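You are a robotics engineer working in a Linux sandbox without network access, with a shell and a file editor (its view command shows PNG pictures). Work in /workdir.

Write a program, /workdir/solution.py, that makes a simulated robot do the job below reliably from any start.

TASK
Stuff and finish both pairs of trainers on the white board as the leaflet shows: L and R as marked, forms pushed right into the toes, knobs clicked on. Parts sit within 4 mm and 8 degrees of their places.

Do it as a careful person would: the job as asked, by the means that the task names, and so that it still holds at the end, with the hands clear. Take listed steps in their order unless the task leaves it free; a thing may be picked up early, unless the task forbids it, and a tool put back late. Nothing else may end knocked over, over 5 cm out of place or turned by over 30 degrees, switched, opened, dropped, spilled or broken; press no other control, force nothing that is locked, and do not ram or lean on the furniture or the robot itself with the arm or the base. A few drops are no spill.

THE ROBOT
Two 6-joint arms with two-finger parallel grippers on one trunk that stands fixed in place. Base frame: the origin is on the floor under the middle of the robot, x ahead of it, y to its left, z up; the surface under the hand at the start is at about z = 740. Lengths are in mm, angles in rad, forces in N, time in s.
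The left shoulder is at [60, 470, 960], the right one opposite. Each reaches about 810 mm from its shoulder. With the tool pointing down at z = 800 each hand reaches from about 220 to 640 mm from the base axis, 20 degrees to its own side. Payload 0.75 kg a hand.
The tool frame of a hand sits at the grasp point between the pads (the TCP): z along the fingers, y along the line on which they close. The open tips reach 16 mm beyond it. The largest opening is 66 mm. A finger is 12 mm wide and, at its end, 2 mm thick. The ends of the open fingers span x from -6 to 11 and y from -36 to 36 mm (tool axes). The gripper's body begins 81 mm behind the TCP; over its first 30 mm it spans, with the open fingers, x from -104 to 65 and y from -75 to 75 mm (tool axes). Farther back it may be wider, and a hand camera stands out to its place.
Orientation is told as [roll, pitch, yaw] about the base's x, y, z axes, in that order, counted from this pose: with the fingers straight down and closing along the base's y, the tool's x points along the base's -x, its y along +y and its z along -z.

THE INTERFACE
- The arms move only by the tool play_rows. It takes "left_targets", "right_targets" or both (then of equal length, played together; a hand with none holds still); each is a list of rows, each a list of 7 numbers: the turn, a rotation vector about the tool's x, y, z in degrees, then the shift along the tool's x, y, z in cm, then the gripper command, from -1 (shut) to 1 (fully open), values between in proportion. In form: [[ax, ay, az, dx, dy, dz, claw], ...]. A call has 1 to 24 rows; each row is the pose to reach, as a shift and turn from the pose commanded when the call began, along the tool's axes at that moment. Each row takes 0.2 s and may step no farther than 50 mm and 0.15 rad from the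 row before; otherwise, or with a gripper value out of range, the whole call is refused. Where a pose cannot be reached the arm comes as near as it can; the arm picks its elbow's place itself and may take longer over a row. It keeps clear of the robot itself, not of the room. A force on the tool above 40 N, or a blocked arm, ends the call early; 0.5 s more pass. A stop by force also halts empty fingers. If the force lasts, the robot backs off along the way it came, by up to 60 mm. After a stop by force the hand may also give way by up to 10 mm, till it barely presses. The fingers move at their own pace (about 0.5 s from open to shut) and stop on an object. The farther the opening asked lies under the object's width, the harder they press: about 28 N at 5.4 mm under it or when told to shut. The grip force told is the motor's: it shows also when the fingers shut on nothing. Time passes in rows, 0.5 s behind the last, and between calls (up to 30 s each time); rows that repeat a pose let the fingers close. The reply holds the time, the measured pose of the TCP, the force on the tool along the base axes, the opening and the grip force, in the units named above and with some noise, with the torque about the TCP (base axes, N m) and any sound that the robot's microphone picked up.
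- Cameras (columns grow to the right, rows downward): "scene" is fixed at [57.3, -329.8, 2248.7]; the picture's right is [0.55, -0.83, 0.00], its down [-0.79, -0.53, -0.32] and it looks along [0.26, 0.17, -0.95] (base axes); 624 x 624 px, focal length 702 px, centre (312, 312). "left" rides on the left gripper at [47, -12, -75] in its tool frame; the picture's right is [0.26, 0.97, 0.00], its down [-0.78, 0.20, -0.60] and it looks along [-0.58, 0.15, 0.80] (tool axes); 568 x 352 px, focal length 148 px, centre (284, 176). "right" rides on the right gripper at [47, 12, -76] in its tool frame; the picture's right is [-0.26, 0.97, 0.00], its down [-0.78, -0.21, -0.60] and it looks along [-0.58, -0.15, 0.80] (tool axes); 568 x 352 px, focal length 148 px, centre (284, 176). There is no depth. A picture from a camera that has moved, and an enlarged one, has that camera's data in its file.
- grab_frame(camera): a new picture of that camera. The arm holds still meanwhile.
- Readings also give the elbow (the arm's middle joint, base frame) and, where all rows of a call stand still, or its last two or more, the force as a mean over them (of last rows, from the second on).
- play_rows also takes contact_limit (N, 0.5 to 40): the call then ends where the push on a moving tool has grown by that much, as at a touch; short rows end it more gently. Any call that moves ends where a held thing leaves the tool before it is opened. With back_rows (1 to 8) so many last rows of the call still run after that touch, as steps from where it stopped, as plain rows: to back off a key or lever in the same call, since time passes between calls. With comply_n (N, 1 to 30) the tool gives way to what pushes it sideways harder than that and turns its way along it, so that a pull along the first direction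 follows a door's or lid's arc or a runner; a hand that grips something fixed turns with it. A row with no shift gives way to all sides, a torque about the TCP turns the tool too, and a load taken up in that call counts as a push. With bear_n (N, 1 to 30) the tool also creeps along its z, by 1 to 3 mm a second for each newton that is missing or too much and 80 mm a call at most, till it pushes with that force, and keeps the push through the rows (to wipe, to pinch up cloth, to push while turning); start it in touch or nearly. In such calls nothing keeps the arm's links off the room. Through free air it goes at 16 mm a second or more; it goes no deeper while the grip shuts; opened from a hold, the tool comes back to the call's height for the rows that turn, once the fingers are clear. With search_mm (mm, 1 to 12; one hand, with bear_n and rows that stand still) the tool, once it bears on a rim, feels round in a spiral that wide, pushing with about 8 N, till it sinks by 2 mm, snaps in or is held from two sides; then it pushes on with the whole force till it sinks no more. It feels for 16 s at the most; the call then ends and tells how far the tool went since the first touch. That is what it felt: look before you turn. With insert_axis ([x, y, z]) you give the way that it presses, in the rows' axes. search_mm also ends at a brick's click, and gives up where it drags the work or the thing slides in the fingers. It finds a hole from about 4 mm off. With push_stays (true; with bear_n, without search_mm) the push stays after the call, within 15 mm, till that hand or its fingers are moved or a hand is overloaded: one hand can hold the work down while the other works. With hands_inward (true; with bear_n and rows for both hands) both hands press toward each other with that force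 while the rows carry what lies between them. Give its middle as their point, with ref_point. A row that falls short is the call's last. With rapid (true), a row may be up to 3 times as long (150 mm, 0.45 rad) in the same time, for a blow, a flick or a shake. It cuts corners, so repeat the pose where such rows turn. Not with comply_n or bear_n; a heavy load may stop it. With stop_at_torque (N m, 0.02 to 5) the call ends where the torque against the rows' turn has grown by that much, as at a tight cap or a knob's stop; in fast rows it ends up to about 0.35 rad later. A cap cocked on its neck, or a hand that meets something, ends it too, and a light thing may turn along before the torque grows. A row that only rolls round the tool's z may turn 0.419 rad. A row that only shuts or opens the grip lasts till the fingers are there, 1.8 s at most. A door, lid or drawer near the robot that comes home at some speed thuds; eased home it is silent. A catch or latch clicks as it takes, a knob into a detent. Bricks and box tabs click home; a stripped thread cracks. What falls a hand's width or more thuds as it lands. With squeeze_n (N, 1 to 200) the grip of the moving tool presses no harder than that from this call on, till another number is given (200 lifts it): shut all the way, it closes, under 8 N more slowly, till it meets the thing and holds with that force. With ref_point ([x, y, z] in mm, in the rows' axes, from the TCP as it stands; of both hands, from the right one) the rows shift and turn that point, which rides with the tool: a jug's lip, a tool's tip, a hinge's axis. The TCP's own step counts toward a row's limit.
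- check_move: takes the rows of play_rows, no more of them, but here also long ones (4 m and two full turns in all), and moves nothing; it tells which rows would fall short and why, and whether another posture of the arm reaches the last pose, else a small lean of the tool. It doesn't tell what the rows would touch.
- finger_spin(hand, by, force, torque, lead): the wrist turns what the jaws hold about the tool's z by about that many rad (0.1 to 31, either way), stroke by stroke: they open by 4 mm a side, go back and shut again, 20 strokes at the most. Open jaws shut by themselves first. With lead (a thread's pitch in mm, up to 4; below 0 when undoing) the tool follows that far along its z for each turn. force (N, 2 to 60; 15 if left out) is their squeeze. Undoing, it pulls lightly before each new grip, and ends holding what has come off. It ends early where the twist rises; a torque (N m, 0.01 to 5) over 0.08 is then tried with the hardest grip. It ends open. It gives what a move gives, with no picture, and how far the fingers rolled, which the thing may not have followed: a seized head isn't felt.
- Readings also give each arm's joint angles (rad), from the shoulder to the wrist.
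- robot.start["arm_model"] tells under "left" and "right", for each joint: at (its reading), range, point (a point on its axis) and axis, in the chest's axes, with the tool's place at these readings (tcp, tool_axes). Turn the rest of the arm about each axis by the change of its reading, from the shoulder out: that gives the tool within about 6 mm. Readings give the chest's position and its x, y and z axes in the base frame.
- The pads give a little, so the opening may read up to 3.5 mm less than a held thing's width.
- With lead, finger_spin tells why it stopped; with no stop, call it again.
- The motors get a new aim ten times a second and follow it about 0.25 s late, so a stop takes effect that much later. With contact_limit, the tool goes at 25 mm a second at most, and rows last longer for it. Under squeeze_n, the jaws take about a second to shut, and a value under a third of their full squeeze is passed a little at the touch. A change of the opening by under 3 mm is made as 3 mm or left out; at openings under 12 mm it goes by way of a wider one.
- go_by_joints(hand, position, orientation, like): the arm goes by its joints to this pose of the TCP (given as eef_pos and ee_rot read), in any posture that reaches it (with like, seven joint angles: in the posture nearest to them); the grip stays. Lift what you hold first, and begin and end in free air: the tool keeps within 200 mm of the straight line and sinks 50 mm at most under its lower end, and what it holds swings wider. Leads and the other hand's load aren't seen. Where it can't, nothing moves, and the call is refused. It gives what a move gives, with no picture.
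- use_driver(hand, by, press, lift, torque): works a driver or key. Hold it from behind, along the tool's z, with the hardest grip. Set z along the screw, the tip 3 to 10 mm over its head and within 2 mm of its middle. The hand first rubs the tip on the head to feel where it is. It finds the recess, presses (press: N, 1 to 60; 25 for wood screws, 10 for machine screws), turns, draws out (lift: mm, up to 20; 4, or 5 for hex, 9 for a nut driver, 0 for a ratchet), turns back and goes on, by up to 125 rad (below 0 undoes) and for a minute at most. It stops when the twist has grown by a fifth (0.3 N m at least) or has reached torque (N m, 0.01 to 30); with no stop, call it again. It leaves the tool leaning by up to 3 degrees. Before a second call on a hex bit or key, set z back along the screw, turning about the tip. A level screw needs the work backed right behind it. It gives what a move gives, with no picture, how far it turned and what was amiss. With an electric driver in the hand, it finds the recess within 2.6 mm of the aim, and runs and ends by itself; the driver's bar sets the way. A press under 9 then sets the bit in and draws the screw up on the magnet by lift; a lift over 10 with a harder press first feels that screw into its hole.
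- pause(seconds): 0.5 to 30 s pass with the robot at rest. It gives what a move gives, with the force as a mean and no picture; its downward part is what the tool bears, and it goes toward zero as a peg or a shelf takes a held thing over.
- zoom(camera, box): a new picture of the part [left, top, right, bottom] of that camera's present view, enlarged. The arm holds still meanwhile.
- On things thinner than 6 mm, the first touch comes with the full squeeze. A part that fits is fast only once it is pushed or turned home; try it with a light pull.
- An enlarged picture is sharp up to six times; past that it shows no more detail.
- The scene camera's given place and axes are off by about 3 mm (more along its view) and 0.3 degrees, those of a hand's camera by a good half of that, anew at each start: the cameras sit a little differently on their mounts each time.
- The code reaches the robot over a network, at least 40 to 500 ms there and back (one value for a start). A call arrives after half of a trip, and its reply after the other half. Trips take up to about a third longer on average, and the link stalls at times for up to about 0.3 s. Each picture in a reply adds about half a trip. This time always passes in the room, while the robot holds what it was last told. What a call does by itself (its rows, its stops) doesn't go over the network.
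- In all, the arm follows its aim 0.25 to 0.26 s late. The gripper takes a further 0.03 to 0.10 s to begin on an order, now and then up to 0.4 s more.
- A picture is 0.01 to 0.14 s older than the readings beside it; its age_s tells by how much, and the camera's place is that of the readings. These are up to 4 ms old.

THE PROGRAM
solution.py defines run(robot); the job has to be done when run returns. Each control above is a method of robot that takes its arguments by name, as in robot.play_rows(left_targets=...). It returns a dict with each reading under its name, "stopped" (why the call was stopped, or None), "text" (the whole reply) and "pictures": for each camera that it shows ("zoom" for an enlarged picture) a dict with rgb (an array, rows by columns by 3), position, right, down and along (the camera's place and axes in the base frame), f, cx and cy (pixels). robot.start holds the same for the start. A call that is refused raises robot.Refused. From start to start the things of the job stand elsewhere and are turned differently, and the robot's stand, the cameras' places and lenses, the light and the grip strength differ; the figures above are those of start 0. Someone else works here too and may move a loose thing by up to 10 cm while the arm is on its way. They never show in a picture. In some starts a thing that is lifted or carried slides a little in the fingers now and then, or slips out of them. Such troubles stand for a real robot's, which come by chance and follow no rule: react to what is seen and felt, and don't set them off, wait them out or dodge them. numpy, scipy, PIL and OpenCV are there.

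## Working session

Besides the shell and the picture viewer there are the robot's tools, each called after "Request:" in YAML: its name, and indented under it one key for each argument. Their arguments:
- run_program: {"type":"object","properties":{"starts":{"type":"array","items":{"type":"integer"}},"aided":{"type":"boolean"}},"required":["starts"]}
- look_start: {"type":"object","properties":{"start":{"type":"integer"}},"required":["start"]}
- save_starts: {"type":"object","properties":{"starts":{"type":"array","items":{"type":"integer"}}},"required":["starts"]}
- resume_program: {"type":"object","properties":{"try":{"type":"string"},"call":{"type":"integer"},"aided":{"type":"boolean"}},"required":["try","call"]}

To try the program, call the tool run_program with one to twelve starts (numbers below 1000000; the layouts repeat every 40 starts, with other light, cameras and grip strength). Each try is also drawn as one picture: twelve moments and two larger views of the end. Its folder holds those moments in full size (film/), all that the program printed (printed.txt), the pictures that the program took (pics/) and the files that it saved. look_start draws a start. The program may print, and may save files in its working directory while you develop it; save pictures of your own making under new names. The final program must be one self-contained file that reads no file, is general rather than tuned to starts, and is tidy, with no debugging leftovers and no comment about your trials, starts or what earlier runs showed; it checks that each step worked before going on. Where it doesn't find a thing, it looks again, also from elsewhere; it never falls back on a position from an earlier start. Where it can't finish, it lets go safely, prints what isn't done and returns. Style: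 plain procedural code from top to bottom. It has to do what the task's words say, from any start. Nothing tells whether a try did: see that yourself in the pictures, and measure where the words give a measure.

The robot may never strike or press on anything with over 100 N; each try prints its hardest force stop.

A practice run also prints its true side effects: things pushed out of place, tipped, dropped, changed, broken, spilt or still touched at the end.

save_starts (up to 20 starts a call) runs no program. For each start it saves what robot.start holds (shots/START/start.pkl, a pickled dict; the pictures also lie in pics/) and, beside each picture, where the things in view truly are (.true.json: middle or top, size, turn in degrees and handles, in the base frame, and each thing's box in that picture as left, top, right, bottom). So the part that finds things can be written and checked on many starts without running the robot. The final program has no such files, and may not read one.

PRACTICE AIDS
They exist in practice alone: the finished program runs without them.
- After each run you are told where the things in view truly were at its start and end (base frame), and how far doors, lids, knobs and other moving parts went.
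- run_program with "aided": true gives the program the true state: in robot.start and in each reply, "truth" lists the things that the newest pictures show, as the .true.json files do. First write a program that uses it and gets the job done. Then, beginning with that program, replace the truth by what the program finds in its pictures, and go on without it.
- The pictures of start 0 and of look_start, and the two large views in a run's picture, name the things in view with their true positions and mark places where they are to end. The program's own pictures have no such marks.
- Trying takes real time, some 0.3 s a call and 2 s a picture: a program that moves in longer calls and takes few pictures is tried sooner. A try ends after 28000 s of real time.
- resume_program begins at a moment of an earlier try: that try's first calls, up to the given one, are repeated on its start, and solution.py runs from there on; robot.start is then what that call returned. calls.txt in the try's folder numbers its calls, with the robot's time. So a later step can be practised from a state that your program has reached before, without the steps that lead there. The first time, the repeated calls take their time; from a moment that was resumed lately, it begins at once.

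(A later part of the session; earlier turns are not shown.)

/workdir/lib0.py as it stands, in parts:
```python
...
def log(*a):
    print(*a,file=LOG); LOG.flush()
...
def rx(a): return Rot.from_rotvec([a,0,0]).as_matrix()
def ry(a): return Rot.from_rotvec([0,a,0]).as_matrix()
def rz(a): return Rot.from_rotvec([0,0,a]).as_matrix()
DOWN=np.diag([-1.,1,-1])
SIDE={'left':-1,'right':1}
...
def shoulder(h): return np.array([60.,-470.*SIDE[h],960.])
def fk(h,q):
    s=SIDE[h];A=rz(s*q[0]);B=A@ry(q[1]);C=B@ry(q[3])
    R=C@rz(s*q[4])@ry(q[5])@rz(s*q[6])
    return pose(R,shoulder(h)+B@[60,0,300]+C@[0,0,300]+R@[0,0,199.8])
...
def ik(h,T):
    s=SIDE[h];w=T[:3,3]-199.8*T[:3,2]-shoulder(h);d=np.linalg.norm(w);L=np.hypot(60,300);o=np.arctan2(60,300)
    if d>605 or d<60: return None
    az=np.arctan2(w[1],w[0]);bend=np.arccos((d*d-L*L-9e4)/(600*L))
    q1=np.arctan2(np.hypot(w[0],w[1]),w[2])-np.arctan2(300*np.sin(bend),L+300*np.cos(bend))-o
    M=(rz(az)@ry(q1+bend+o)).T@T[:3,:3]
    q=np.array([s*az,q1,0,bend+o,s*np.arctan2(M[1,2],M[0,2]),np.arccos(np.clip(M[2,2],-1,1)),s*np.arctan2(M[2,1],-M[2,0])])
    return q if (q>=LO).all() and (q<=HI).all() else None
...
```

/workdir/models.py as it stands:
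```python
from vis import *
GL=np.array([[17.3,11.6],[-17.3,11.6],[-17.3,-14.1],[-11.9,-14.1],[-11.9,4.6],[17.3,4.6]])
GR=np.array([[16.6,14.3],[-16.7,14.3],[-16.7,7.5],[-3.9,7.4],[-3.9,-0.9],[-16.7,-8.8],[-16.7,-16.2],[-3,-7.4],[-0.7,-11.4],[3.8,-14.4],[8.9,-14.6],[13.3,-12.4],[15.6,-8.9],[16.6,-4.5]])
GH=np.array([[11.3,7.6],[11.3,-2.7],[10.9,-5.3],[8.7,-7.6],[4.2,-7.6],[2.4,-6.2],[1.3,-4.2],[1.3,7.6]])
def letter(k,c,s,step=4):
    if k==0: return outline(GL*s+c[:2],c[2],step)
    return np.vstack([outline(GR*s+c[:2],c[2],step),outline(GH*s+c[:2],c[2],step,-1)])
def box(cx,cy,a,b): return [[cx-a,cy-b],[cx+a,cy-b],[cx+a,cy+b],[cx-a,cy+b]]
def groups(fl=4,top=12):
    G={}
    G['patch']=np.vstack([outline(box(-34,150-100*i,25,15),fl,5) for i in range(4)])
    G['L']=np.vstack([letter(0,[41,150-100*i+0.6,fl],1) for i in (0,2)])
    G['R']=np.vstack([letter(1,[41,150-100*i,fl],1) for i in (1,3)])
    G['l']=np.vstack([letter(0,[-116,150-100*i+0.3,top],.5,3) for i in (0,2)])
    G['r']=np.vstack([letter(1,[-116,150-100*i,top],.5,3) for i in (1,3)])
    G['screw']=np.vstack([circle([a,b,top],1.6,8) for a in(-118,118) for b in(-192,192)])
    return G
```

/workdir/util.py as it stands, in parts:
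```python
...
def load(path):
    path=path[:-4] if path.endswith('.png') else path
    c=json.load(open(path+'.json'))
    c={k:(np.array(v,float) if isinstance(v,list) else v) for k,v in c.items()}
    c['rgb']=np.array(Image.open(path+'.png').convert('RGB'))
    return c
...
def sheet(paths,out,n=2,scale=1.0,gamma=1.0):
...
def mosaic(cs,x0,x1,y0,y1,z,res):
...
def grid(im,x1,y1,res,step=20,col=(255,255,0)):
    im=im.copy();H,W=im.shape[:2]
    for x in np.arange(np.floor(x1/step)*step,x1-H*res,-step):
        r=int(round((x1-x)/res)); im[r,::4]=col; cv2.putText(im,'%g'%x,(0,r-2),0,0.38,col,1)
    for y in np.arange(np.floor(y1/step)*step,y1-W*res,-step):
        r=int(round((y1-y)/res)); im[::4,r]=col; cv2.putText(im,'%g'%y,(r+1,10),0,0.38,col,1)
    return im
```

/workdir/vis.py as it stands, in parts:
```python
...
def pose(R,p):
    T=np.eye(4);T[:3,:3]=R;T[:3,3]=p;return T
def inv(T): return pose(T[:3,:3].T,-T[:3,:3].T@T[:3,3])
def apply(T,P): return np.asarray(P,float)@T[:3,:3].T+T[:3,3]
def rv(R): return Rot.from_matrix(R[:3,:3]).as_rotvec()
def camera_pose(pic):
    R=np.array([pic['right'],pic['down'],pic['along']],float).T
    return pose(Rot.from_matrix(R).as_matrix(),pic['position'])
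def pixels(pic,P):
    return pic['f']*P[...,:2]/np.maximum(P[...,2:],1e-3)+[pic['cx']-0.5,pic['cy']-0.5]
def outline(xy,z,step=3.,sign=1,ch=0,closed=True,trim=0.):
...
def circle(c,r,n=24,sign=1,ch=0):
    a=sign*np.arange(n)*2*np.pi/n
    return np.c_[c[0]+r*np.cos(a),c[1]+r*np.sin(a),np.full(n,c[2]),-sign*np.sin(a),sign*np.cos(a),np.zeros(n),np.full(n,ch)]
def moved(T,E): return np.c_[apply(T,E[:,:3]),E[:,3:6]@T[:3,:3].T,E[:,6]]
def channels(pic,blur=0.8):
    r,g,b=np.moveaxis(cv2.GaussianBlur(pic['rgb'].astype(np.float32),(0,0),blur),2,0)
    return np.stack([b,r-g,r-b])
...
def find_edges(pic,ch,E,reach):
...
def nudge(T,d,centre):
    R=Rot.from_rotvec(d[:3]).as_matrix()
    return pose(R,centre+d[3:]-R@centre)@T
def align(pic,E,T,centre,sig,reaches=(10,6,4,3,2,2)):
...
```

```bash
cd /workdir; sed -n '/^def rx/,/^def proj/p' lib0.py | sed '$d' > kin.py; sed -i '1i import numpy as np\nfrom scipy.spatial.transform import Rotation as Rot' kin.py; cat > t2.py <<'EOF'
from kin import *
from vis import *
import pickle
from scipy.optimize import least_squares
np.set_printoptions(precision=2,suppress=True,linewidth=200)
out=pickle.load(open('w/fits.pkl','rb'))
J=[0,1,3,4,5,6]
def read(r,h): return pose(Rot.from_euler('xyz',r[h+'_ee_rot']).as_matrix()@DOWN,r[h+'_eef_pos'])
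def ex(d): return pose(Rot.from_rotvec(d[:3]).as_matrix(),d[3:])
def frames(h,q):
    s=SIDE[h];A=rz(s*q[0]);B=A@ry(q[1]);C=B@ry(q[3]);D=C@rz(s*q[4]);E=D@ry(q[5])
    p0=shoulder(h);p1=p0+B@[60,0,300];p2=p1+C@[0,0,300];p3=p2+E@[0,0,199.8]
    return [(p0,s*A[:,2]),(p0,A[:,1]),(p1,A[:,1]),(p2,s*C[:,2]),(p2,D[:,1]),(p2,s*E[:,2])],p1,p2,p3
def grav(h,q):
    F,p1,p2,p3=frames(h,q);p0=F[0][0]
    ms=[(0.8,(p0+p1)/2,1),(0.9,p1+0.6*(p2-p1),2),(0.9,p2+0.45*(p3-p2),4)]
    return np.array([sum(np.cross(c-p,[0,0,-9.81*m])@a for m,c,k in ms if i<=k or i==3 and k==4)/1000 for i,(p,a) in enumerate(F)])
for s,(TB,res) in out.items():
  for hand in SIDE:
    data=[]
    for h,P,r,z,T,n,m in res:
        if h!=hand: continue
        M=read(r,h);X=inv(M)@camera_pose(z);q=np.array(r[h+'_joint angles'])
        data.append((q,TB@inv(T)@inv(X),ik(h,P)-q,grav(h,q),M,X))
    def resid(x,sig,show=False):
        o=[]
        for q,Tt,e,g,M,X in data:
            qq=q.copy();qq[J]+=x[:6]+x[18:24]*g+x[24:30]*np.tanh((e[J]+x[30]*g*0)/0.003)
            Tm=ex(np.r_[x[12:15],0,0,0]);Tm[:3,3]=shoulder(hand)-Tm[:3,:3]@shoulder(hand)+x[15:18]
            Tm=Tm@fk(hand,qq)@inv(fk(hand,q))@M@ex(x[6:12])
            o.append(np.r_[np.degrees(rv(Tt@inv(Tm)))/0.2,(Tt[:3,3]-Tm[:3,3])/0.7])
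        if show: return np.array(o)*([.2]*3+[.7]*3)
        return np.r_[np.ravel(o),x/sig]
    print('==',s,hand,data[0][5][:3,3])
    for name,sig in (('joints',[.05]*6+[1e-6]*3+[1e-4]*3+[1e-6]*3+[1e-4]*3+[1e-7]*13),
                     ('j+tool',[.05]*6+[.03]*3+[4]*3+[1e-6]*3+[1e-4]*3+[1e-7]*13),
                     ('j+t+base',[.05]*6+[.03]*3+[4]*3+[.007]*3+[5]*3+[1e-7]*13),
                     ('+flex',[.05]*6+[.03]*3+[4]*3+[.007]*3+[5]*3+[.02]*6+[1e-7]*7),
                     ('+lash',[.05]*6+[.03]*3+[4]*3+[.007]*3+[5]*3+[.02]*6+[.01]*6+[1e-7])):
        sig=np.array(sig)
        x=least_squares(lambda y:resid(y*sig,sig),np.zeros(31),loss='soft_l1').x*sig
        R=resid(x,sig,True)
        print(name,'rms',np.sqrt((R**2).mean(0)),'j',np.degrees(x[:6]),'t',np.degrees(x[6:9]),x[9:12],'b',np.degrees(x[12:15]),x[15:18])
    print('flex',np.degrees(x[18:24]),'lash',np.degrees(x[24:30]))
EOF
python3 t2.py
```

```text
== 9 left [ 48.32 -13.24 -74.49]
joints rms [0.18 0.13 0.15 0.99 1.12 0.67] j [-0.23 -0.61  1.06  1.51 -1.57  0.2 ] t [ 0.  0. -0.] [ 0.  0. -0.] b [-0.  0.  0.] [-0.  0. -0.]
j+tool rms [0.12 0.15 0.14 0.35 0.72 0.34] j [-0.15 -0.31  0.81  1.41 -1.67  0.27] t [ 0.13  0.05 -0.08] [ 1.44  0.53 -1.67] b [-0.  0.  0.] [-0.  0. -0.]
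j+t+base rms [0.05 0.13 0.04 0.38 0.19 0.26] j [-0.43 -0.34  0.2   1.43 -1.29 -0.01] t [ 0.11  0.11 -0.01] [ 1.01  0.72 -1.7 ] b [0.02 0.22 0.01] [-3.39 -0.27 -2.38]
+flex rms [0.07 0.13 0.04 0.35 0.19 0.26] j [-0.44 -0.19  0.36  1.42 -1.36 -0.03] t [ 0.11  0.11 -0.02] [ 1.02  0.7  -1.15] b [-0.11  0.12  0.01] [-3.61 -0.05 -1.79]
+lash rms [0.07 0.12 0.04 0.34 0.18 0.25] j [-0.44 -0.16  0.48  1.41 -1.38 -0.01] t [ 0.12  0.11 -0.02] [ 1.02  0.67 -1.19] b [-0.1   0.13  0.01] [-3.58 -0.04 -1.8 ]
flex [ 0.    0.   -0.07  0.32  0.28  0.  ] lash [-0.    0.04  0.   -0.    0.02 -0.02]
== 9 right [ 47.91  11.84 -75.77]
joints rms [0.45 0.26 0.2  1.29 2.17 1.49] j [-1.91  1.12 -0.82  3.16  2.16  2.48] t [-0. -0.  0.] [-0. -0.  0.] b [0. 0. 0.] [ 0. -0. -0.]
j+tool rms [0.34 0.28 0.18 1.17 1.25 0.65] j [-1.93  0.26 -0.27  3.13  2.26  1.86] t [-0.06  0.    0.6 ] [-1.44 -0.24  5.27] b [ 0.  0. -0.] [ 0. -0. -0.]
j+t+base rms [0.07 0.07 0.05 0.26 0.27 0.17] j [-0.88 -0.06  0.16  3.11  2.45  2.72] t [-0.03  0.1   0.76] [-1.76  0.46  1.54] b [ 0.17 -0.23 -0.02] [ 8.9  -4.08 -5.71]
+flex rms [0.07 0.07 0.05 0.23 0.25 0.15] j [-0.89 -0.35  0.39  3.11  2.5   2.71] t [-0.03  0.11  0.76] [-1.73  0.42  1.29] b [ 0.11 -0.15 -0.02] [ 9.04 -3.83 -6.23]
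+lash rms [0.07 0.06 0.05 0.19 0.23 0.14] j [-0.9  -0.32  0.42  3.11  2.48  2.69] t [-0.04  0.11  0.78] [-1.77  0.52  1.25] b [ 0.09 -0.13 -0.02] [ 8.85 -3.9  -6.1 ]
flex [-0.    0.01 -0.07 -0.27 -0.1  -0.  ] lash [-0.02 -0.07 -0.03 -0.04  0.   -0.04]
== 4 left [ 47.74 -11.45 -73.93]
joints rms [0.22 0.19 0.31 1.71 1.39 0.97] j [ 1.24  0.16  0.66 -1.94 -0.91 -3.01] t [-0. -0.  0.] [ 0. -0.  0.] b [-0.  0. -0.] [-0.  0. -0.]
j+tool rms [0.15 0.17 0.25 0.41 1.35 0.41] j [ 1.34 -0.03  0.53 -1.94 -0.61 -2.28] t [-0.01 -0.09  0.66] [ 2.41 -0.51  2.13] b [ 0.  0. -0.] [-0.  0. -0.]
j+t+base rms [0.07 0.08 0.07 0.24 0.16 0.15] j [ 0.67  0.04 -0.57 -1.89 -0.11 -2.8 ] t [ 0.07 -0.04  0.87] [2.32 0.21 1.87] b [ 0.1   0.39 -0.01] [-7.39 -1.77 -2.73]
+flex rms [0.07 0.07 0.06 0.24 0.16 0.13] j [ 0.66  0.15 -0.31 -1.88 -0.17 -2.83] t [ 0.07 -0.04  0.86] [2.33 0.23 2.32] b [ 0.02  0.31 -0.01] [-7.66 -1.62 -2.21]
+lash rms [0.06 0.07 0.04 0.25 0.14 0.11] j [ 0.65  0.25 -0.35 -1.9  -0.19 -2.87] t [ 0.07 -0.02  0.81] [2.31 0.25 2.59] b [-0.06  0.27 -0.01] [-7.88 -1.59 -1.89]
flex [ 0.   -0.   -0.06  0.12  0.19 -0.  ] lash [-0.02 -0.02 -0.01 -0.07 -0.02 -0.04]
== 4 right [ 47.39  11.43 -75.5 ]
joints rms [0.27 0.12 0.11 1.59 1.41 1.62] j [-0.58  1.49 -1.26  0.4   2.63  1.25] t [-0. -0.  0.] [-0. -0.  0.] b [ 0.  0. -0.] [-0. -0. -0.]
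j+tool rms [0.16 0.11 0.1  0.57 0.53 0.63] j [-0.51  0.44 -0.35  0.39  2.65  0.88] t [-0.01 -0.07  0.45] [-2.42 -0.81  5.47] b [ 0.  0. -0.] [ 0. -0. -0.]
j+t+base rms [0.11 0.1  0.03 0.34 0.25 0.28] j [-0.08 -0.15 -0.15  0.41  2.87  1.27] t [ 0.04 -0.02  0.44] [-2.54 -0.64  2.48] b [-0.17  0.06 -0.  ] [ 4.49 -0.93 -5.24]
+flex rms [0.12 0.09 0.03 0.32 0.24 0.24] j [-0.09  0.41 -0.49  0.4   2.83  1.27] t [ 0.04 -0.02  0.44] [-2.47 -0.69  2.87] b [-0.06 -0.03 -0.  ] [ 3.96 -1.33 -4.05]
+lash rms [0.13 0.09 0.03 0.28 0.21 0.24] j [-0.11  0.45 -0.71  0.38  2.82  1.28] t [ 0.03 -0.03  0.44] [-2.43 -0.65  2.65] b [-0.07 -0.   -0.  ] [ 3.65 -1.52 -3.88]
flex [-0.   -0.04  0.09  0.14 -0.13  0.  ] lash [-0.03 -0.09  0.   -0.02  0.01 -0.05]
```

```bash
cd /workdir
python3 - <<'EOF'
from util import *
from vis import *
from kin import *
import pickle
np.set_printoptions(precision=2,suppress=True,linewidth=200)
ims=[]
for s in (9,4):
    D=pickle.load(open(f'runs/006_start{s}/data.pkl','rb'))
    for hand in SIDE:
        L=[x for x in D['hand'] if x[0]==hand]
        m=np.percentile([x[3]['rgb'] for x in L],85,axis=0).astype(np.uint8)
        h,P,r,z=L[0]
        M=pose(Rot.from_euler('xyz',r[h+'_ee_rot']).as_matrix()@DOWN,r[h+'_eef_pos'])
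        X=inv(M)@camera_pose(z);print(s,hand,X[:3].ravel(),z['f'],z['cx'],z['cy'],r[h+'_gripper_width'])
        k=3;im=cv2.resize((255*(m/255.)**0.6).astype(np.uint8),None,fx=k,fy=k,interpolation=cv2.INTER_CUBIC)
        for y in(-33,33):
            for x in(-6,0,6):
                for zz in(16,0):
                    u,v=(pixels(z,apply(inv(X),[x,y,zz]))+.5)*k-.5
                    cv2.circle(im,(int(round(u)),int(round(v))),2,(255,0,0) if zz else (0,255,0),-1)
        ims.append(im[560:1000,350:1350])
sheet(ims,'w/a.png',2,0.66)
EOF
```

```text
9 left [  0.26  -0.78  -0.58  48.32   0.97   0.21   0.15 -13.24  -0.    -0.6    0.8  -74.49] 246.8 284.0 293.6 66.0
9 right [ -0.26  -0.78  -0.58  47.91   0.97  -0.21  -0.15  11.84  -0.    -0.6    0.8  -75.77] 246.8 284.0 293.6 66.0
4 left [  0.25  -0.78  -0.58  47.74   0.97   0.2    0.15 -11.45  -0.    -0.6    0.8  -73.93] 246.8 284.0 293.6 66.1
4 right [ -0.26  -0.77  -0.58  47.39   0.97  -0.21  -0.16  11.43   0.    -0.6    0.8  -75.5 ] 246.8 284.0 293.6 66.1
```

View /workdir/w/a.png

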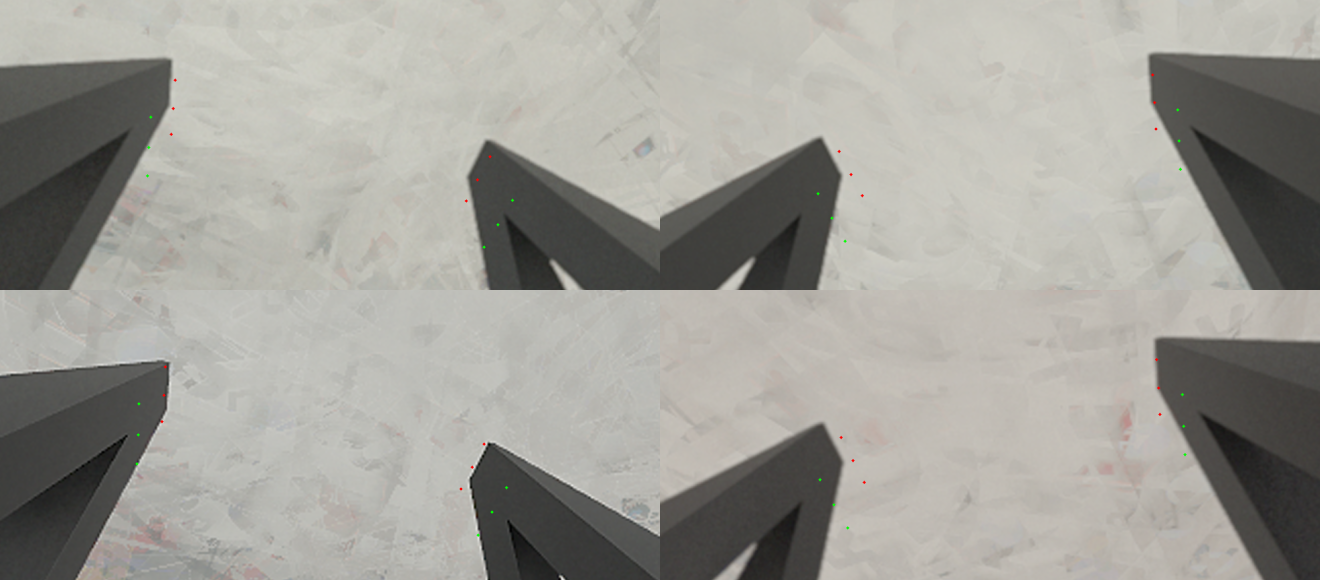

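```bash
cd /workdir; cat > dev.py <<'EOF'
from util import *
from models import *
import pickle
from scipy.optimize import least_squares
np.set_printoptions(precision=2,suppress=True,linewidth=200)
def mfit(views,fn,x0,sig,reaches=(5,3,2,2),free=None,quiet=False):
    "views: (pic, T shape->camera); fn(x,k)->edges"
    x=np.array(x0,float);sig=np.broadcast_to(np.array(sig,float),x.shape);chs=[channels(p) for p,T in views]
    for reach in reaches:
        obs=[find_edges(p,ch,moved(T,fn(x,k)),reach) for k,((p,T),ch) in enumerate(zip(views,chs))]
        def res(y):
            return np.concatenate([np.sqrt(w)*np.sum((hit-pixels(p,apply(T,fn(y,k)[:,:3])))*n,1) for k,((p,T),(hit,n,w,ok)) in enumerate(zip(views,obs))]+[(y-x0)/sig*0.3])
        s=least_squares(res,x,loss='cauchy',f_scale=0.25*reach,max_nfev=12);x=s.x
    r=s.fun[:-len(x)];r=r[r!=0]
    if not quiet: print('  n',len(r),'inl',np.mean(abs(r)<0.7).round(2),'x',x)
    return x
def setcam(p,T):
    "give pic the camera pose T (camera->world)"
    q=dict(p);q['position']=T[:3,3];q['right'],q['down'],q['along']=T[:3,:3].T;return q
EOF
cat > t3.py <<'EOF'
from dev import *
out=pickle.load(open('w/fits.pkl','rb'))
views=[(z,T) for s in out for h,P,r,z,T,n,m in out[s][1]]
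off={k:np.zeros(3) for k in groups()}
def model():
    G=groups()
    for k in G: G[k][:,:3]+=off[k]
    return G
for it in range(6):
    G=groups()
    for k in G:
        if k=='patch': continue
        off[k]=mfit(views,lambda x,i:G[k]+np.r_[x,0,0,0,0],off[k],100,(3,2),quiet=it<5)
        if it==5:print(k)
    E=np.vstack(list(model().values()))
    views=[(z,align(z,E,T,np.zeros(3),[.1]*3+[15]*3,(3,2,2))[0]) for z,T in views]
pickle.dump(views,open('w/views.pkl','wb'))
print('rings/knobs')
for s,vs,ring,knob in((9,views[:28],(283,-181),(322,91)),(4,views[28:],(315,-33),(339,122))):
    B=out[s][0][:3,3]
    mfit(vs,lambda x,k:circle(x[:3],x[3],32,-1,2),[ring[0]-B[0],ring[1]-B[1],14,13.3],20,(12,8,5,3,2))
    print(B)
# outline of board top, and slot top
mfit(views,lambda x,k:outline(np.array(box(x[0],x[1],x[2],x[3])),x[4],sign=-1,step=1000).repeat(30,0)+np.r_[[np.r_[t*(i/29-.5)*230,0,0,0,0] for t in outline(np.array(box(0,0,1,1)),0,sign=-1,step=1000)[:,3:6] for i in range(30)]],[0,0,128,202,12],3)
EOF
python3 t3.py
```

```text
  n 2235 inl 1.0 x [-0.06 -0.23  0.23]
L
  n 3942 inl 0.99 x [ 0.03 -0.12  0.25]
R
  n 924 inl 0.99 x [-0.09 -0.02  0.1 ]
l
  n 2161 inl 0.99 x [-0.15 -0.12  0.12]
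r
  n 450 inl 0.66 x [ 0.   -0.01  0.26]
screw
rings/knobs
  n 195 inl 0.99 x [-204.11  -96.17    8.85   13.47]
[488.  -86.1 740. ]
  n 283 inl 0.99 x [-172.25  -47.45    9.22   13.44]
[483.6  13.2 740. ]
  n 2975 inl 0.97 x [ -0.02   0.02 128.21 202.23  11.95]
```

```bash
cd /workdir; sed -i 's/def groups(fl=4,top=12)/def groups(fl=9,top=17)/' models.py; cat >> models.py <<'EOF'
def board_edges():
    G=groups();G['rim']=np.vstack([outline([[a*128.1,-a*190],[a*128.1,a*190]][::-1],17,8,closed=False) for a in(1,-1)]+[outline([[a*116,a*202.1],[-a*116,a*202.1]][::-1],17,8,closed=False) for a in(1,-1)])
    return np.vstack(list(G.values()))
EOF
cat > t4.py <<'EOF'
from dev import *
E=board_edges()
SC={}
for s,B in ((9,[487.1,-84.8,740]),(4,[487.25,14.45,740])):
    D=pickle.load(open(f'runs/006_start{s}/data.pkl','rb'));TB=pose(np.eye(3),B)
    z=D['scene'][0];C=camera_pose(z);T0=inv(C)@TB
    T,n,m,rms,cov=align(z,E,T0,np.zeros(3),[.005]*3+[3]*3,(14,10,6,4,3,2,2))
    print(n,m,rms)
    def f(x,k): return moved(inv(T)@nudge(T,x,np.zeros(3)),E)
    x=mfit([(p,T) for p in D['scene'][:5]],f,np.zeros(6),[.003]*3+[3]*3)
    T=nudge(T,x,np.zeros(3));C1=TB@inv(T);print(C1[:3,3]-C[:3,3],np.degrees(rv(inv(C)@C1)))
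    SC[s]=(TB,[setcam(p,C1) for p in D['scene']],D['truth'])
pickle.dump(SC,open('w/sc.pkl','wb'))
def view(s,c,h,z,res=0.12):
    TB,ps,_=SC[s];ps=[setcam(p,inv(TB)@camera_pose(p)) for p in ps[1:5]]
    return grid(mosaic(ps,c[0]-h[0],c[0]+h[0],c[1]-h[1],c[1]+h[1],z,res),c[0]+h[0],c[1]+h[1],res,5)
sheet([view(9,(120,0),(16,38),17),view(9,(120,0),(16,38),31),view(4,(120,0),(16,38),17),view(4,(120,0),(16,38),31),view(9,(-110,-105),(16,38),17),view(9,(-110,-105),(16,38),37),view(4,(-110,-105),(16,38),17),view(4,(-110,-105),(16,38),37)],'w/a.png',2,gamma=0.55)
EOF
python3 t4.py
```

```text
529 586 0.2135563616734681
  n 1253 inl 0.98 x [-0.   -0.   -0.    1.11 -0.04  0.22]
[-1.36  1.54  4.1 ] [0.02 0.01 0.06]
499 586 0.22407844541331898
  n 1443 inl 0.95 x [ 0.   -0.    0.    0.42  0.46  0.4 ]
[2.76 2.47 2.54] [ 0.08 -0.04  0.2 ]
```

View /workdir/w/a.png

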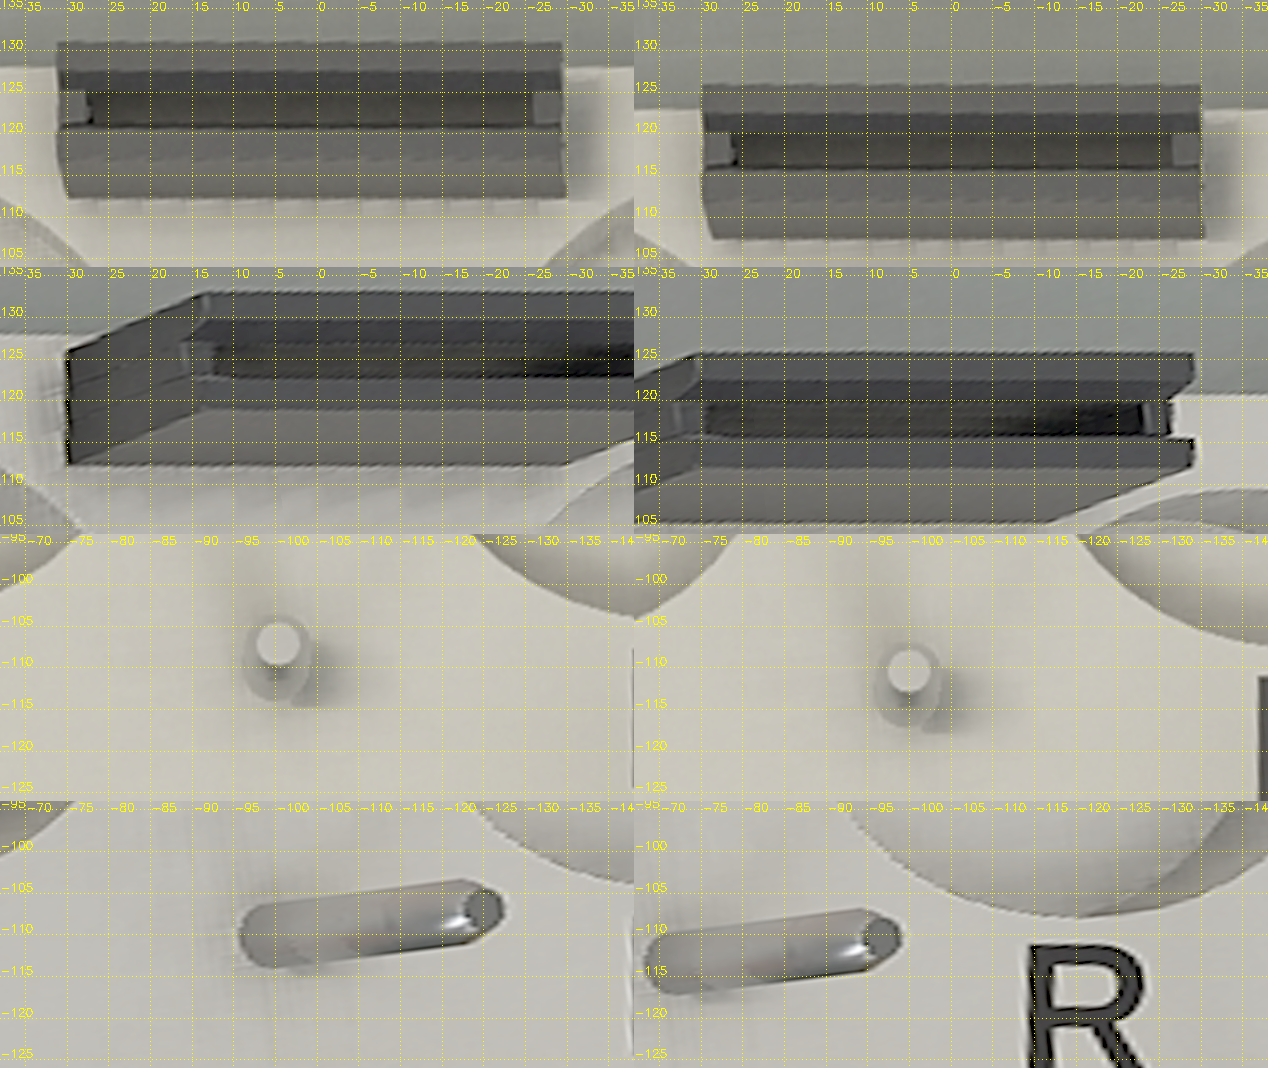

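```bash
cd /workdir
cat > t5.py <<'EOF'
from dev import *
from kin import rz
SC=pickle.load(open('w/sc.pkl','rb'))
V={}
for s in SC:
    TB,ps,T=SC[s]
    tr=[x for x in T if x['name'].endswith('trainer')]
    for i,(t,p) in enumerate(zip(tr,ps[5:])):
        TS=pose(rz(np.radians(t['yaw']+90)),[*t['centre'][:2],740])
        V[s,i]=setcam(p,inv(TS)@camera_pose(p))
        print(s,i,V[s,i]['position'])
pickle.dump(V,open('w/shoeviews.pkl','wb'))
def view(k,z,res=0.3):
    return grid(mosaic([V[k]],-115,115,-48,48,z,res),115,48,res,10)
sheet([view((9,2),10),view((9,2),70),view((9,3),70),view((9,0),70)],'w/a.png',4,gamma=0.7)
EOF
python3 t5.py
```

```text
9 0 [ 332.83 -138.86 1196.6 ]
9 1 [ 510.62  365.56 1196.6 ]
9 2 [-296.05 -384.4  1196.6 ]
9 3 [-393.54 -301.66 1196.6 ]
4 0 [-330.06 1089.51  703.84]
4 1 [-155.9   487.44  703.84]
4 2 [-213.52  599.73  703.84]
4 3 [ 891.7  1012.32  703.84]
```

View /workdir/w/a.png

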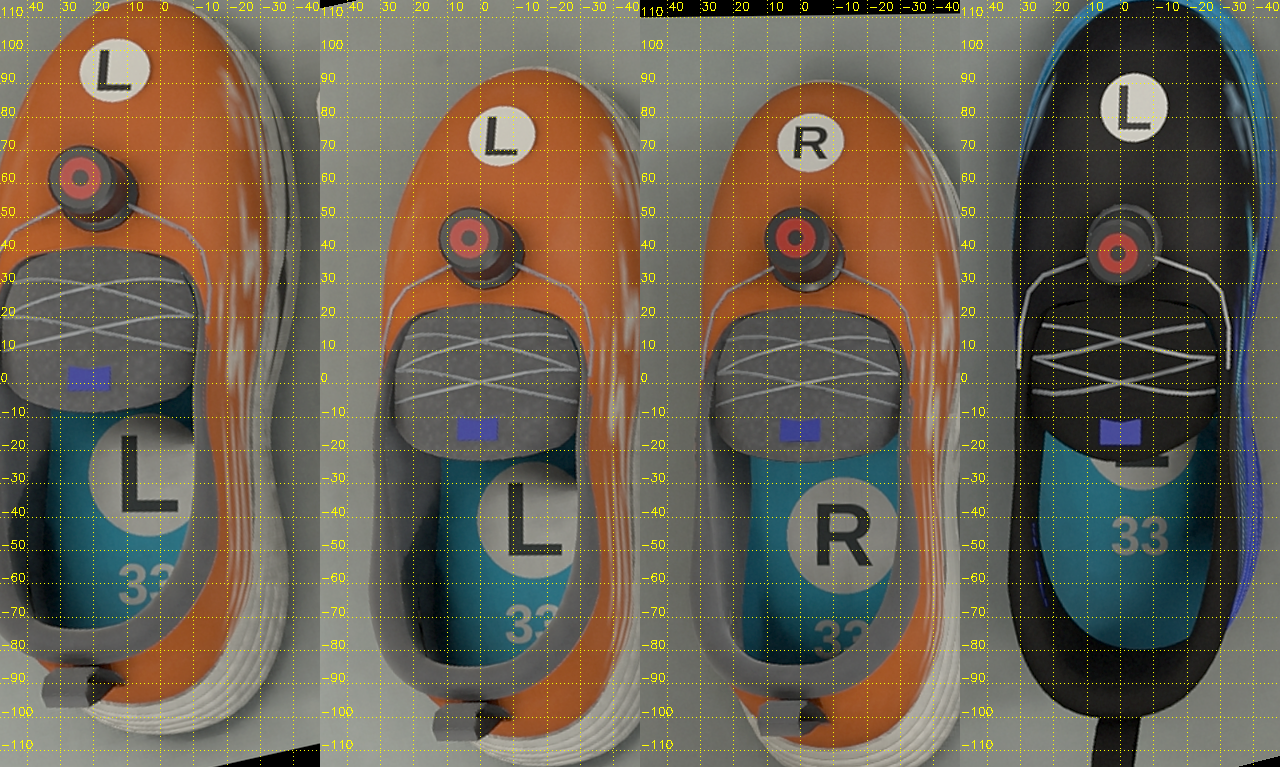

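```bash
cd /workdir; cat > t6.py <<'EOF'
from dev import *
from kin import rz,ry,rx
V=pickle.load(open('w/shoeviews.pkl','rb'))
keys=list(V);views=[(V[k],inv(camera_pose(V[k]))) for k in keys];m=[1 if k[1]%2==0 else -1 for k in keys]
def ring(x,k): return np.vstack([circle([x[0],x[1]*m[k],x[2]],x[3],24,-1,1),circle([x[0],x[1]*m[k],x[2]],x[4],10,1,1)])
def disc(x,k): return moved(pose(ry(x[4])@rx(x[5]*m[k]),[x[0],x[1]*m[k],x[2]]),circle([0,0,0],x[3],32,-1,0))
def label(x,k): return moved(pose(ry(x[5]),[x[0],x[1]*m[k],x[2]]),outline(box(0,0,x[3],x[4]),0,1000,1,2))
def ins(x,k): return circle([x[0],x[1]*m[k],x[2]],x[3],40,-1,2)*[1,1,1,-1,-1,-1,1]
X=[None]*4
init=[[41.5,0,76,6,2.5],[79,-2,54,10,0.3,0],[-15,0,70,3.5,6,0.2],[-34,0,28,18]]
for i,(f,sg) in enumerate(((ring,20),(disc,[20]*4+[.5]*2),(label,[20]*5+[.5]),(ins,20))):
    X[i]=mfit(views,f,init[i],sg,(25,18,12,8,5,3,2))
for it in range(3):
    for k,(p,T) in enumerate(views):
        E=np.vstack([f(x,k) for f,x in zip((ring,disc,label),X)])
        y=mfit([(p,T)],lambda y,_:moved(pose(rz(y[2]),[y[0],y[1],0]),E),[0,0,0],[.4,.4,.006],(4,2),quiet=it>0)
        views[k]=(p,T@pose(rz(y[2]),[y[0],y[1],0]))
    for i,(f,sg) in enumerate(((ring,20),(disc,[20]*4+[.5]*2),(label,[20]*5+[.5]),(ins,20))):
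        X[i]=mfit(views,f,X[i],sg,(5,3,2),quiet=it<2)
pickle.dump({k:setcam(p,inv(T)) for k,(p,T) in zip(keys,views)},open('w/shoeviews2.pkl','wb'))
EOF
python3 t6.py
```

```text
  n 132 inl 0.83 x [41.46  0.57 77.57  5.86  2.2 ]
  n 161 inl 0.69 x [79.61 -1.06 53.92 10.06  0.23 -0.  ]
  n 16 inl 0.88 x [-14.19   0.38  71.45   3.42   6.02   0.26]
  n 25 inl 0.96 x [-30.34  -2.49  30.3   22.3 ]
  n 56 inl 0.98 x [-0.32 -0.38 -0.01]
  n 60 inl 1.0 x [-0.07 -1.    0.01]
  n 65 inl 1.0 x [-0.05  0.27 -0.  ]
  n 60 inl 1.0 x [-0.6 -0.   0. ]
  n 59 inl 1.0 x [ 0.12 -0.    0.  ]
  n 59 inl 1.0 x [-0.36  0.33  0.02]
  n 65 inl 1.0 x [ 0.05  0.23 -0.01]
  n 56 inl 1.0 x [1.03 0.02 0.  ]
  n 230 inl 1.0 x [41.42  0.6  77.62  5.86  2.29]
  n 229 inl 1.0 x [79.64 -1.08 53.86 10.08  0.23  0.  ]
  n 25 inl 1.0 x [-14.16   0.2   71.45   3.26   6.04   0.12]
  n 21 inl 0.81 x [-30.65  -1.41  28.63  22.49]
```

```bash
cd /workdir
cat > t7.py <<'EOF'
from kin import *
import pickle
np.set_printoptions(precision=1,suppress=True,linewidth=200)
exec(open('t2.py').read().split('for s,(TB')[0])
np.set_printoptions(precision=1,suppress=True,linewidth=200)
for s in (9,4):
    D=pickle.load(open(f'runs/006_start{s}/data.pkl','rb'))
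    for hand in SIDE:
        prev=ik(hand,pose(DOWN,[120,-SIDE[hand]*750,1000]));rows=[]
        for h,P,r,z in D['hand']:
            if h!=hand: continue
            q=np.array(r[h+'_joint angles']);qc=ik(h,P);e=(qc-q)[J]*1000;sg=np.sign(qc-prev)[J];prev=qc
            rows.append((e,sg,grav(h,q)))
        e,sg,g=map(np.array,zip(*rows))
        print(s,hand)
        for j in range(6):
            print('  j',j,'up',e[sg[:,j]>0,j].round(0),'down',e[sg[:,j]<0,j].round(0))
print(g)
EOF
python3 t7.py
```

```text
9 left
  j 0 up [1. 3. 3. 1. 3. 5.] down [-2. -2. -1. -0. -1. -2. -5. -3.]
  j 1 up [ -9. -13.  -8.  -9.  -4.  -9.  -6.] down [-45. -14. -48. -42. -50. -46. -40.]
  j 2 up [ 6. -0.  5.  3.  7.  4.  9.] down [-15.  -5. -14. -15. -24. -18. -13.]
  j 3 up [-3.  1.  4.  5.  6.  2.  6.] down [  3.  -5. -11.  -3.   6.  -8. -10.]
  j 4 up [-1.  2.  5. -1. 10.  4.] down [ -7.  -8.  -2.  -5.  -7.  -5.  -7. -15.]
  j 5 up [ 7. 12. -1.  8.  8.  3.  9.] down [-1.  2. -5.  4. -3. -8. -7.]
9 right
  j 0 up [1. 4. 2. 4. 2. 4. 3. 2.] down [-5. -4. -4. -4. -3. -4.]
  j 1 up [ -5.  -0.  -3.  -3.  -4.  -4.  -7. -41.  -4.] down [-32. -44. -44. -38. -44.]
  j 2 up [5. 7. 8. 3. 0. 4.] down [-12. -14. -13. -14. -14. -11. -11. -16.]
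  j 3 up [ 8.  3.  6.  5.  7. -4.  3.] down [-1. -8. -9.  3. -8. -3. -5.]
  j 4 up [ 6. -2. -4. -0.  2.  1.  3.  8.] down [-1. -7. -1. -5. -1.  0.]
  j 5 up [-1.  6.  7.  6. 16.  6. -1.  3.] down [ -2.  -6. -11. -13.  -1.   6.]
4 left
  j 0 up [1. 4. 1. 4. 2. 2. 4.] down [-2. -2. -3. -0. -0. -3. -5.]
  j 1 up [-6. -8. -6. -9. -6. -6. -5. -6.] down [-44. -38. -40. -56. -46. -41.]
  j 2 up [ 8.  5.  5. 12.  5.  7.] down [-15. -12. -11. -16. -21. -12. -14. -16.]
  j 3 up [2. 7. 1. 5. 8.] down [ 5. -9. -3. -7. -2. -7. -3. -3. -9.]
  j 4 up [ 2.  4. 10.  3.  3.  5.] down [ -9.  -8. -12. -12.  -7. -12.  -8. -14.]
  j 5 up [ 9.  4.  8.  8.  8.  3. 11.  1.] down [-5. -3. -6.  2. -4. -5.]
4 right
  j 0 up [2. 3. 3. 1. 2. 4. 2. 2.] down [-3. -4. -3. -4. -5. -2.]
  j 1 up [-4. -7. -5. -3. -5. -6. -6. -2.] down [-37. -45. -38. -48. -49. -45.]
  j 2 up [6. 8. 4. 6. 3.] down [ -8.  -9. -10.  -8. -15. -11. -14.  -9. -24.]
  j 3 up [ 5.  5.  8.  3.  4. 10.] down [ -3.  -2.  -4.  -3. -13.  -3.  -3.  -2.]
  j 4 up [-3. -2.  7.  0. -1.  3. 12.] down [-10.  -9.  -2.  -9.  -4. -12.  -3.]
  j 5 up [ 8.  8.  1.  7.  2.  5. 11.  8.  7.  8.] down [-5. -9. -7.  0.]
[[ 0.   7.3  3.9  0.2  0.2  0. ]
 [ 0.   8.2  4.2 -0.2  0.2  0. ]
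 [ 0.   5.3  3.9  0.1  0.4  0. ]
 [ 0.   7.2  3.3  0.2 -0.4  0. ]
 [ 0.   7.4  3.6  0.   0.2  0. ]
 [ 0.   5.4  3.8 -0.1  0.3  0. ]
 [ 0.   7.9  3.9  0.1  0.2  0. ]
 [ 0.   8.4  4.   0.1  0.2  0. ]
 [ 0.   9.   4.4  0.3  0.3  0. ]
 [ 0.   8.4  4.1  0.1  0.1  0. ]
 [ 0.   8.1  4.   0.2  0.2  0. ]
 [ 0.   7.9  3.8 -0.3  0.   0. ]
 [ 0.   7.6  4.  -0.   0.3  0. ]
 [ 0.   9.9  4.5 -0.   0.3  0. ]]
```

```bash
cd /workdir; cat > t8.py <<'EOF'
from kin import *
import pickle
exec(open('t2.py').read().split('for s,(TB')[0])
np.set_printoptions(precision=2,suppress=True,linewidth=200)
for s in (9,4):
    D=pickle.load(open(f'runs/006_start{s}/data.pkl','rb'))
    for hand in SIDE:
        rows=[]
        for h,P,r,z in D['hand']:
            if h!=hand: continue
            q=ik(h,read(r,h));qc=ik(h,P);e=(qc-q)[J]
            F,p1,p2,p3=frames(h,q)
            tau=np.array([a@(np.cross((p3-p)/1000,r[h+'_ft_force'])+r[h+'_wrist_torque']) for p,a in F])
            rows.append((e,tau,grav(h,q)))
        e,tau,g=map(np.array,zip(*rows))
        print(s,hand)
        for j in range(6):
            A=np.c_[e[:,j],g[:,j]+1e-9,np.ones(len(e))] if j in(1,2,3,4) else np.c_[e[:,j],np.ones(len(e))]
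            x=np.linalg.lstsq(A,tau[:,j],rcond=None)[0]
            print('  j',j,x,'res',np.std(A@x-tau[:,j]).round(3),'tau',tau[:,j].min().round(2),tau[:,j].max().round(2))
EOF
python3 t8.py
```

```text
9 left
  j 0 [-84.53  -0.13] res 0.757 tau -1.54 1.24
  j 1 [-22.86   0.58  -5.02] res 1.729 tau -2.98 3.17
  j 2 [-333.15    2.54  -12.54] res 1.61 tau -4.49 6.35
  j 3 [1.33 0.24 0.08] res 0.198 tau -0.33 0.36
  j 4 [389.01  19.33  -4.36] res 1.893 tau -3.28 5.21
  j 5 [-4.3   0.01] res 0.079 tau -0.13 0.13
9 right
  j 0 [-46.79  -0.07] res 0.667 tau -1.43 1.38
  j 1 [-43.84   0.26  -2.01] res 1.053 tau -2.85 2.76
  j 2 [-362.29    0.38   -3.32] res 1.231 tau -3.72 5.19
  j 3 [-5.49 -0.88  0.05] res 0.227 tau -0.53 0.43
  j 4 [138.9    1.16   0.33] res 2.274 tau -2.94 3.8
  j 5 [-3.99  0.  ] res 0.07 tau -0.12 0.17
4 left
  j 0 [13.21 -0.23] res 0.522 tau -1.03 0.78
  j 1 [21.42 -0.05  1.72] res 1.613 tau -2.47 3.81
  j 2 [-395.6    -0.98    2.03] res 0.941 tau -6.15 6.51
  j 3 [6.73 0.37 0.05] res 0.238 tau -0.37 0.47
  j 4 [206.4   12.31  -2.09] res 2.291 tau -4.88 5.19
  j 5 [-6.21  0.01] res 0.046 tau -0.11 0.1
4 right
  j 0 [-199.99   -0.1 ] res 0.46 tau -1.63 1.18
  j 1 [-46.76   0.52  -3.99] res 1.455 tau -2.61 4.14
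  j 2 [-415.72   -0.5    -0.2 ] res 0.904 tau -4.42 6.27
  j 3 [-15.6   -0.28   0.07] res 0.209 tau -0.3 0.37
  j 4 [227.04   0.07   0.87] res 1.935 tau -3.72 4.39
  j 5 [-1.85  0.01] res 0.055 tau -0.09 0.09
```

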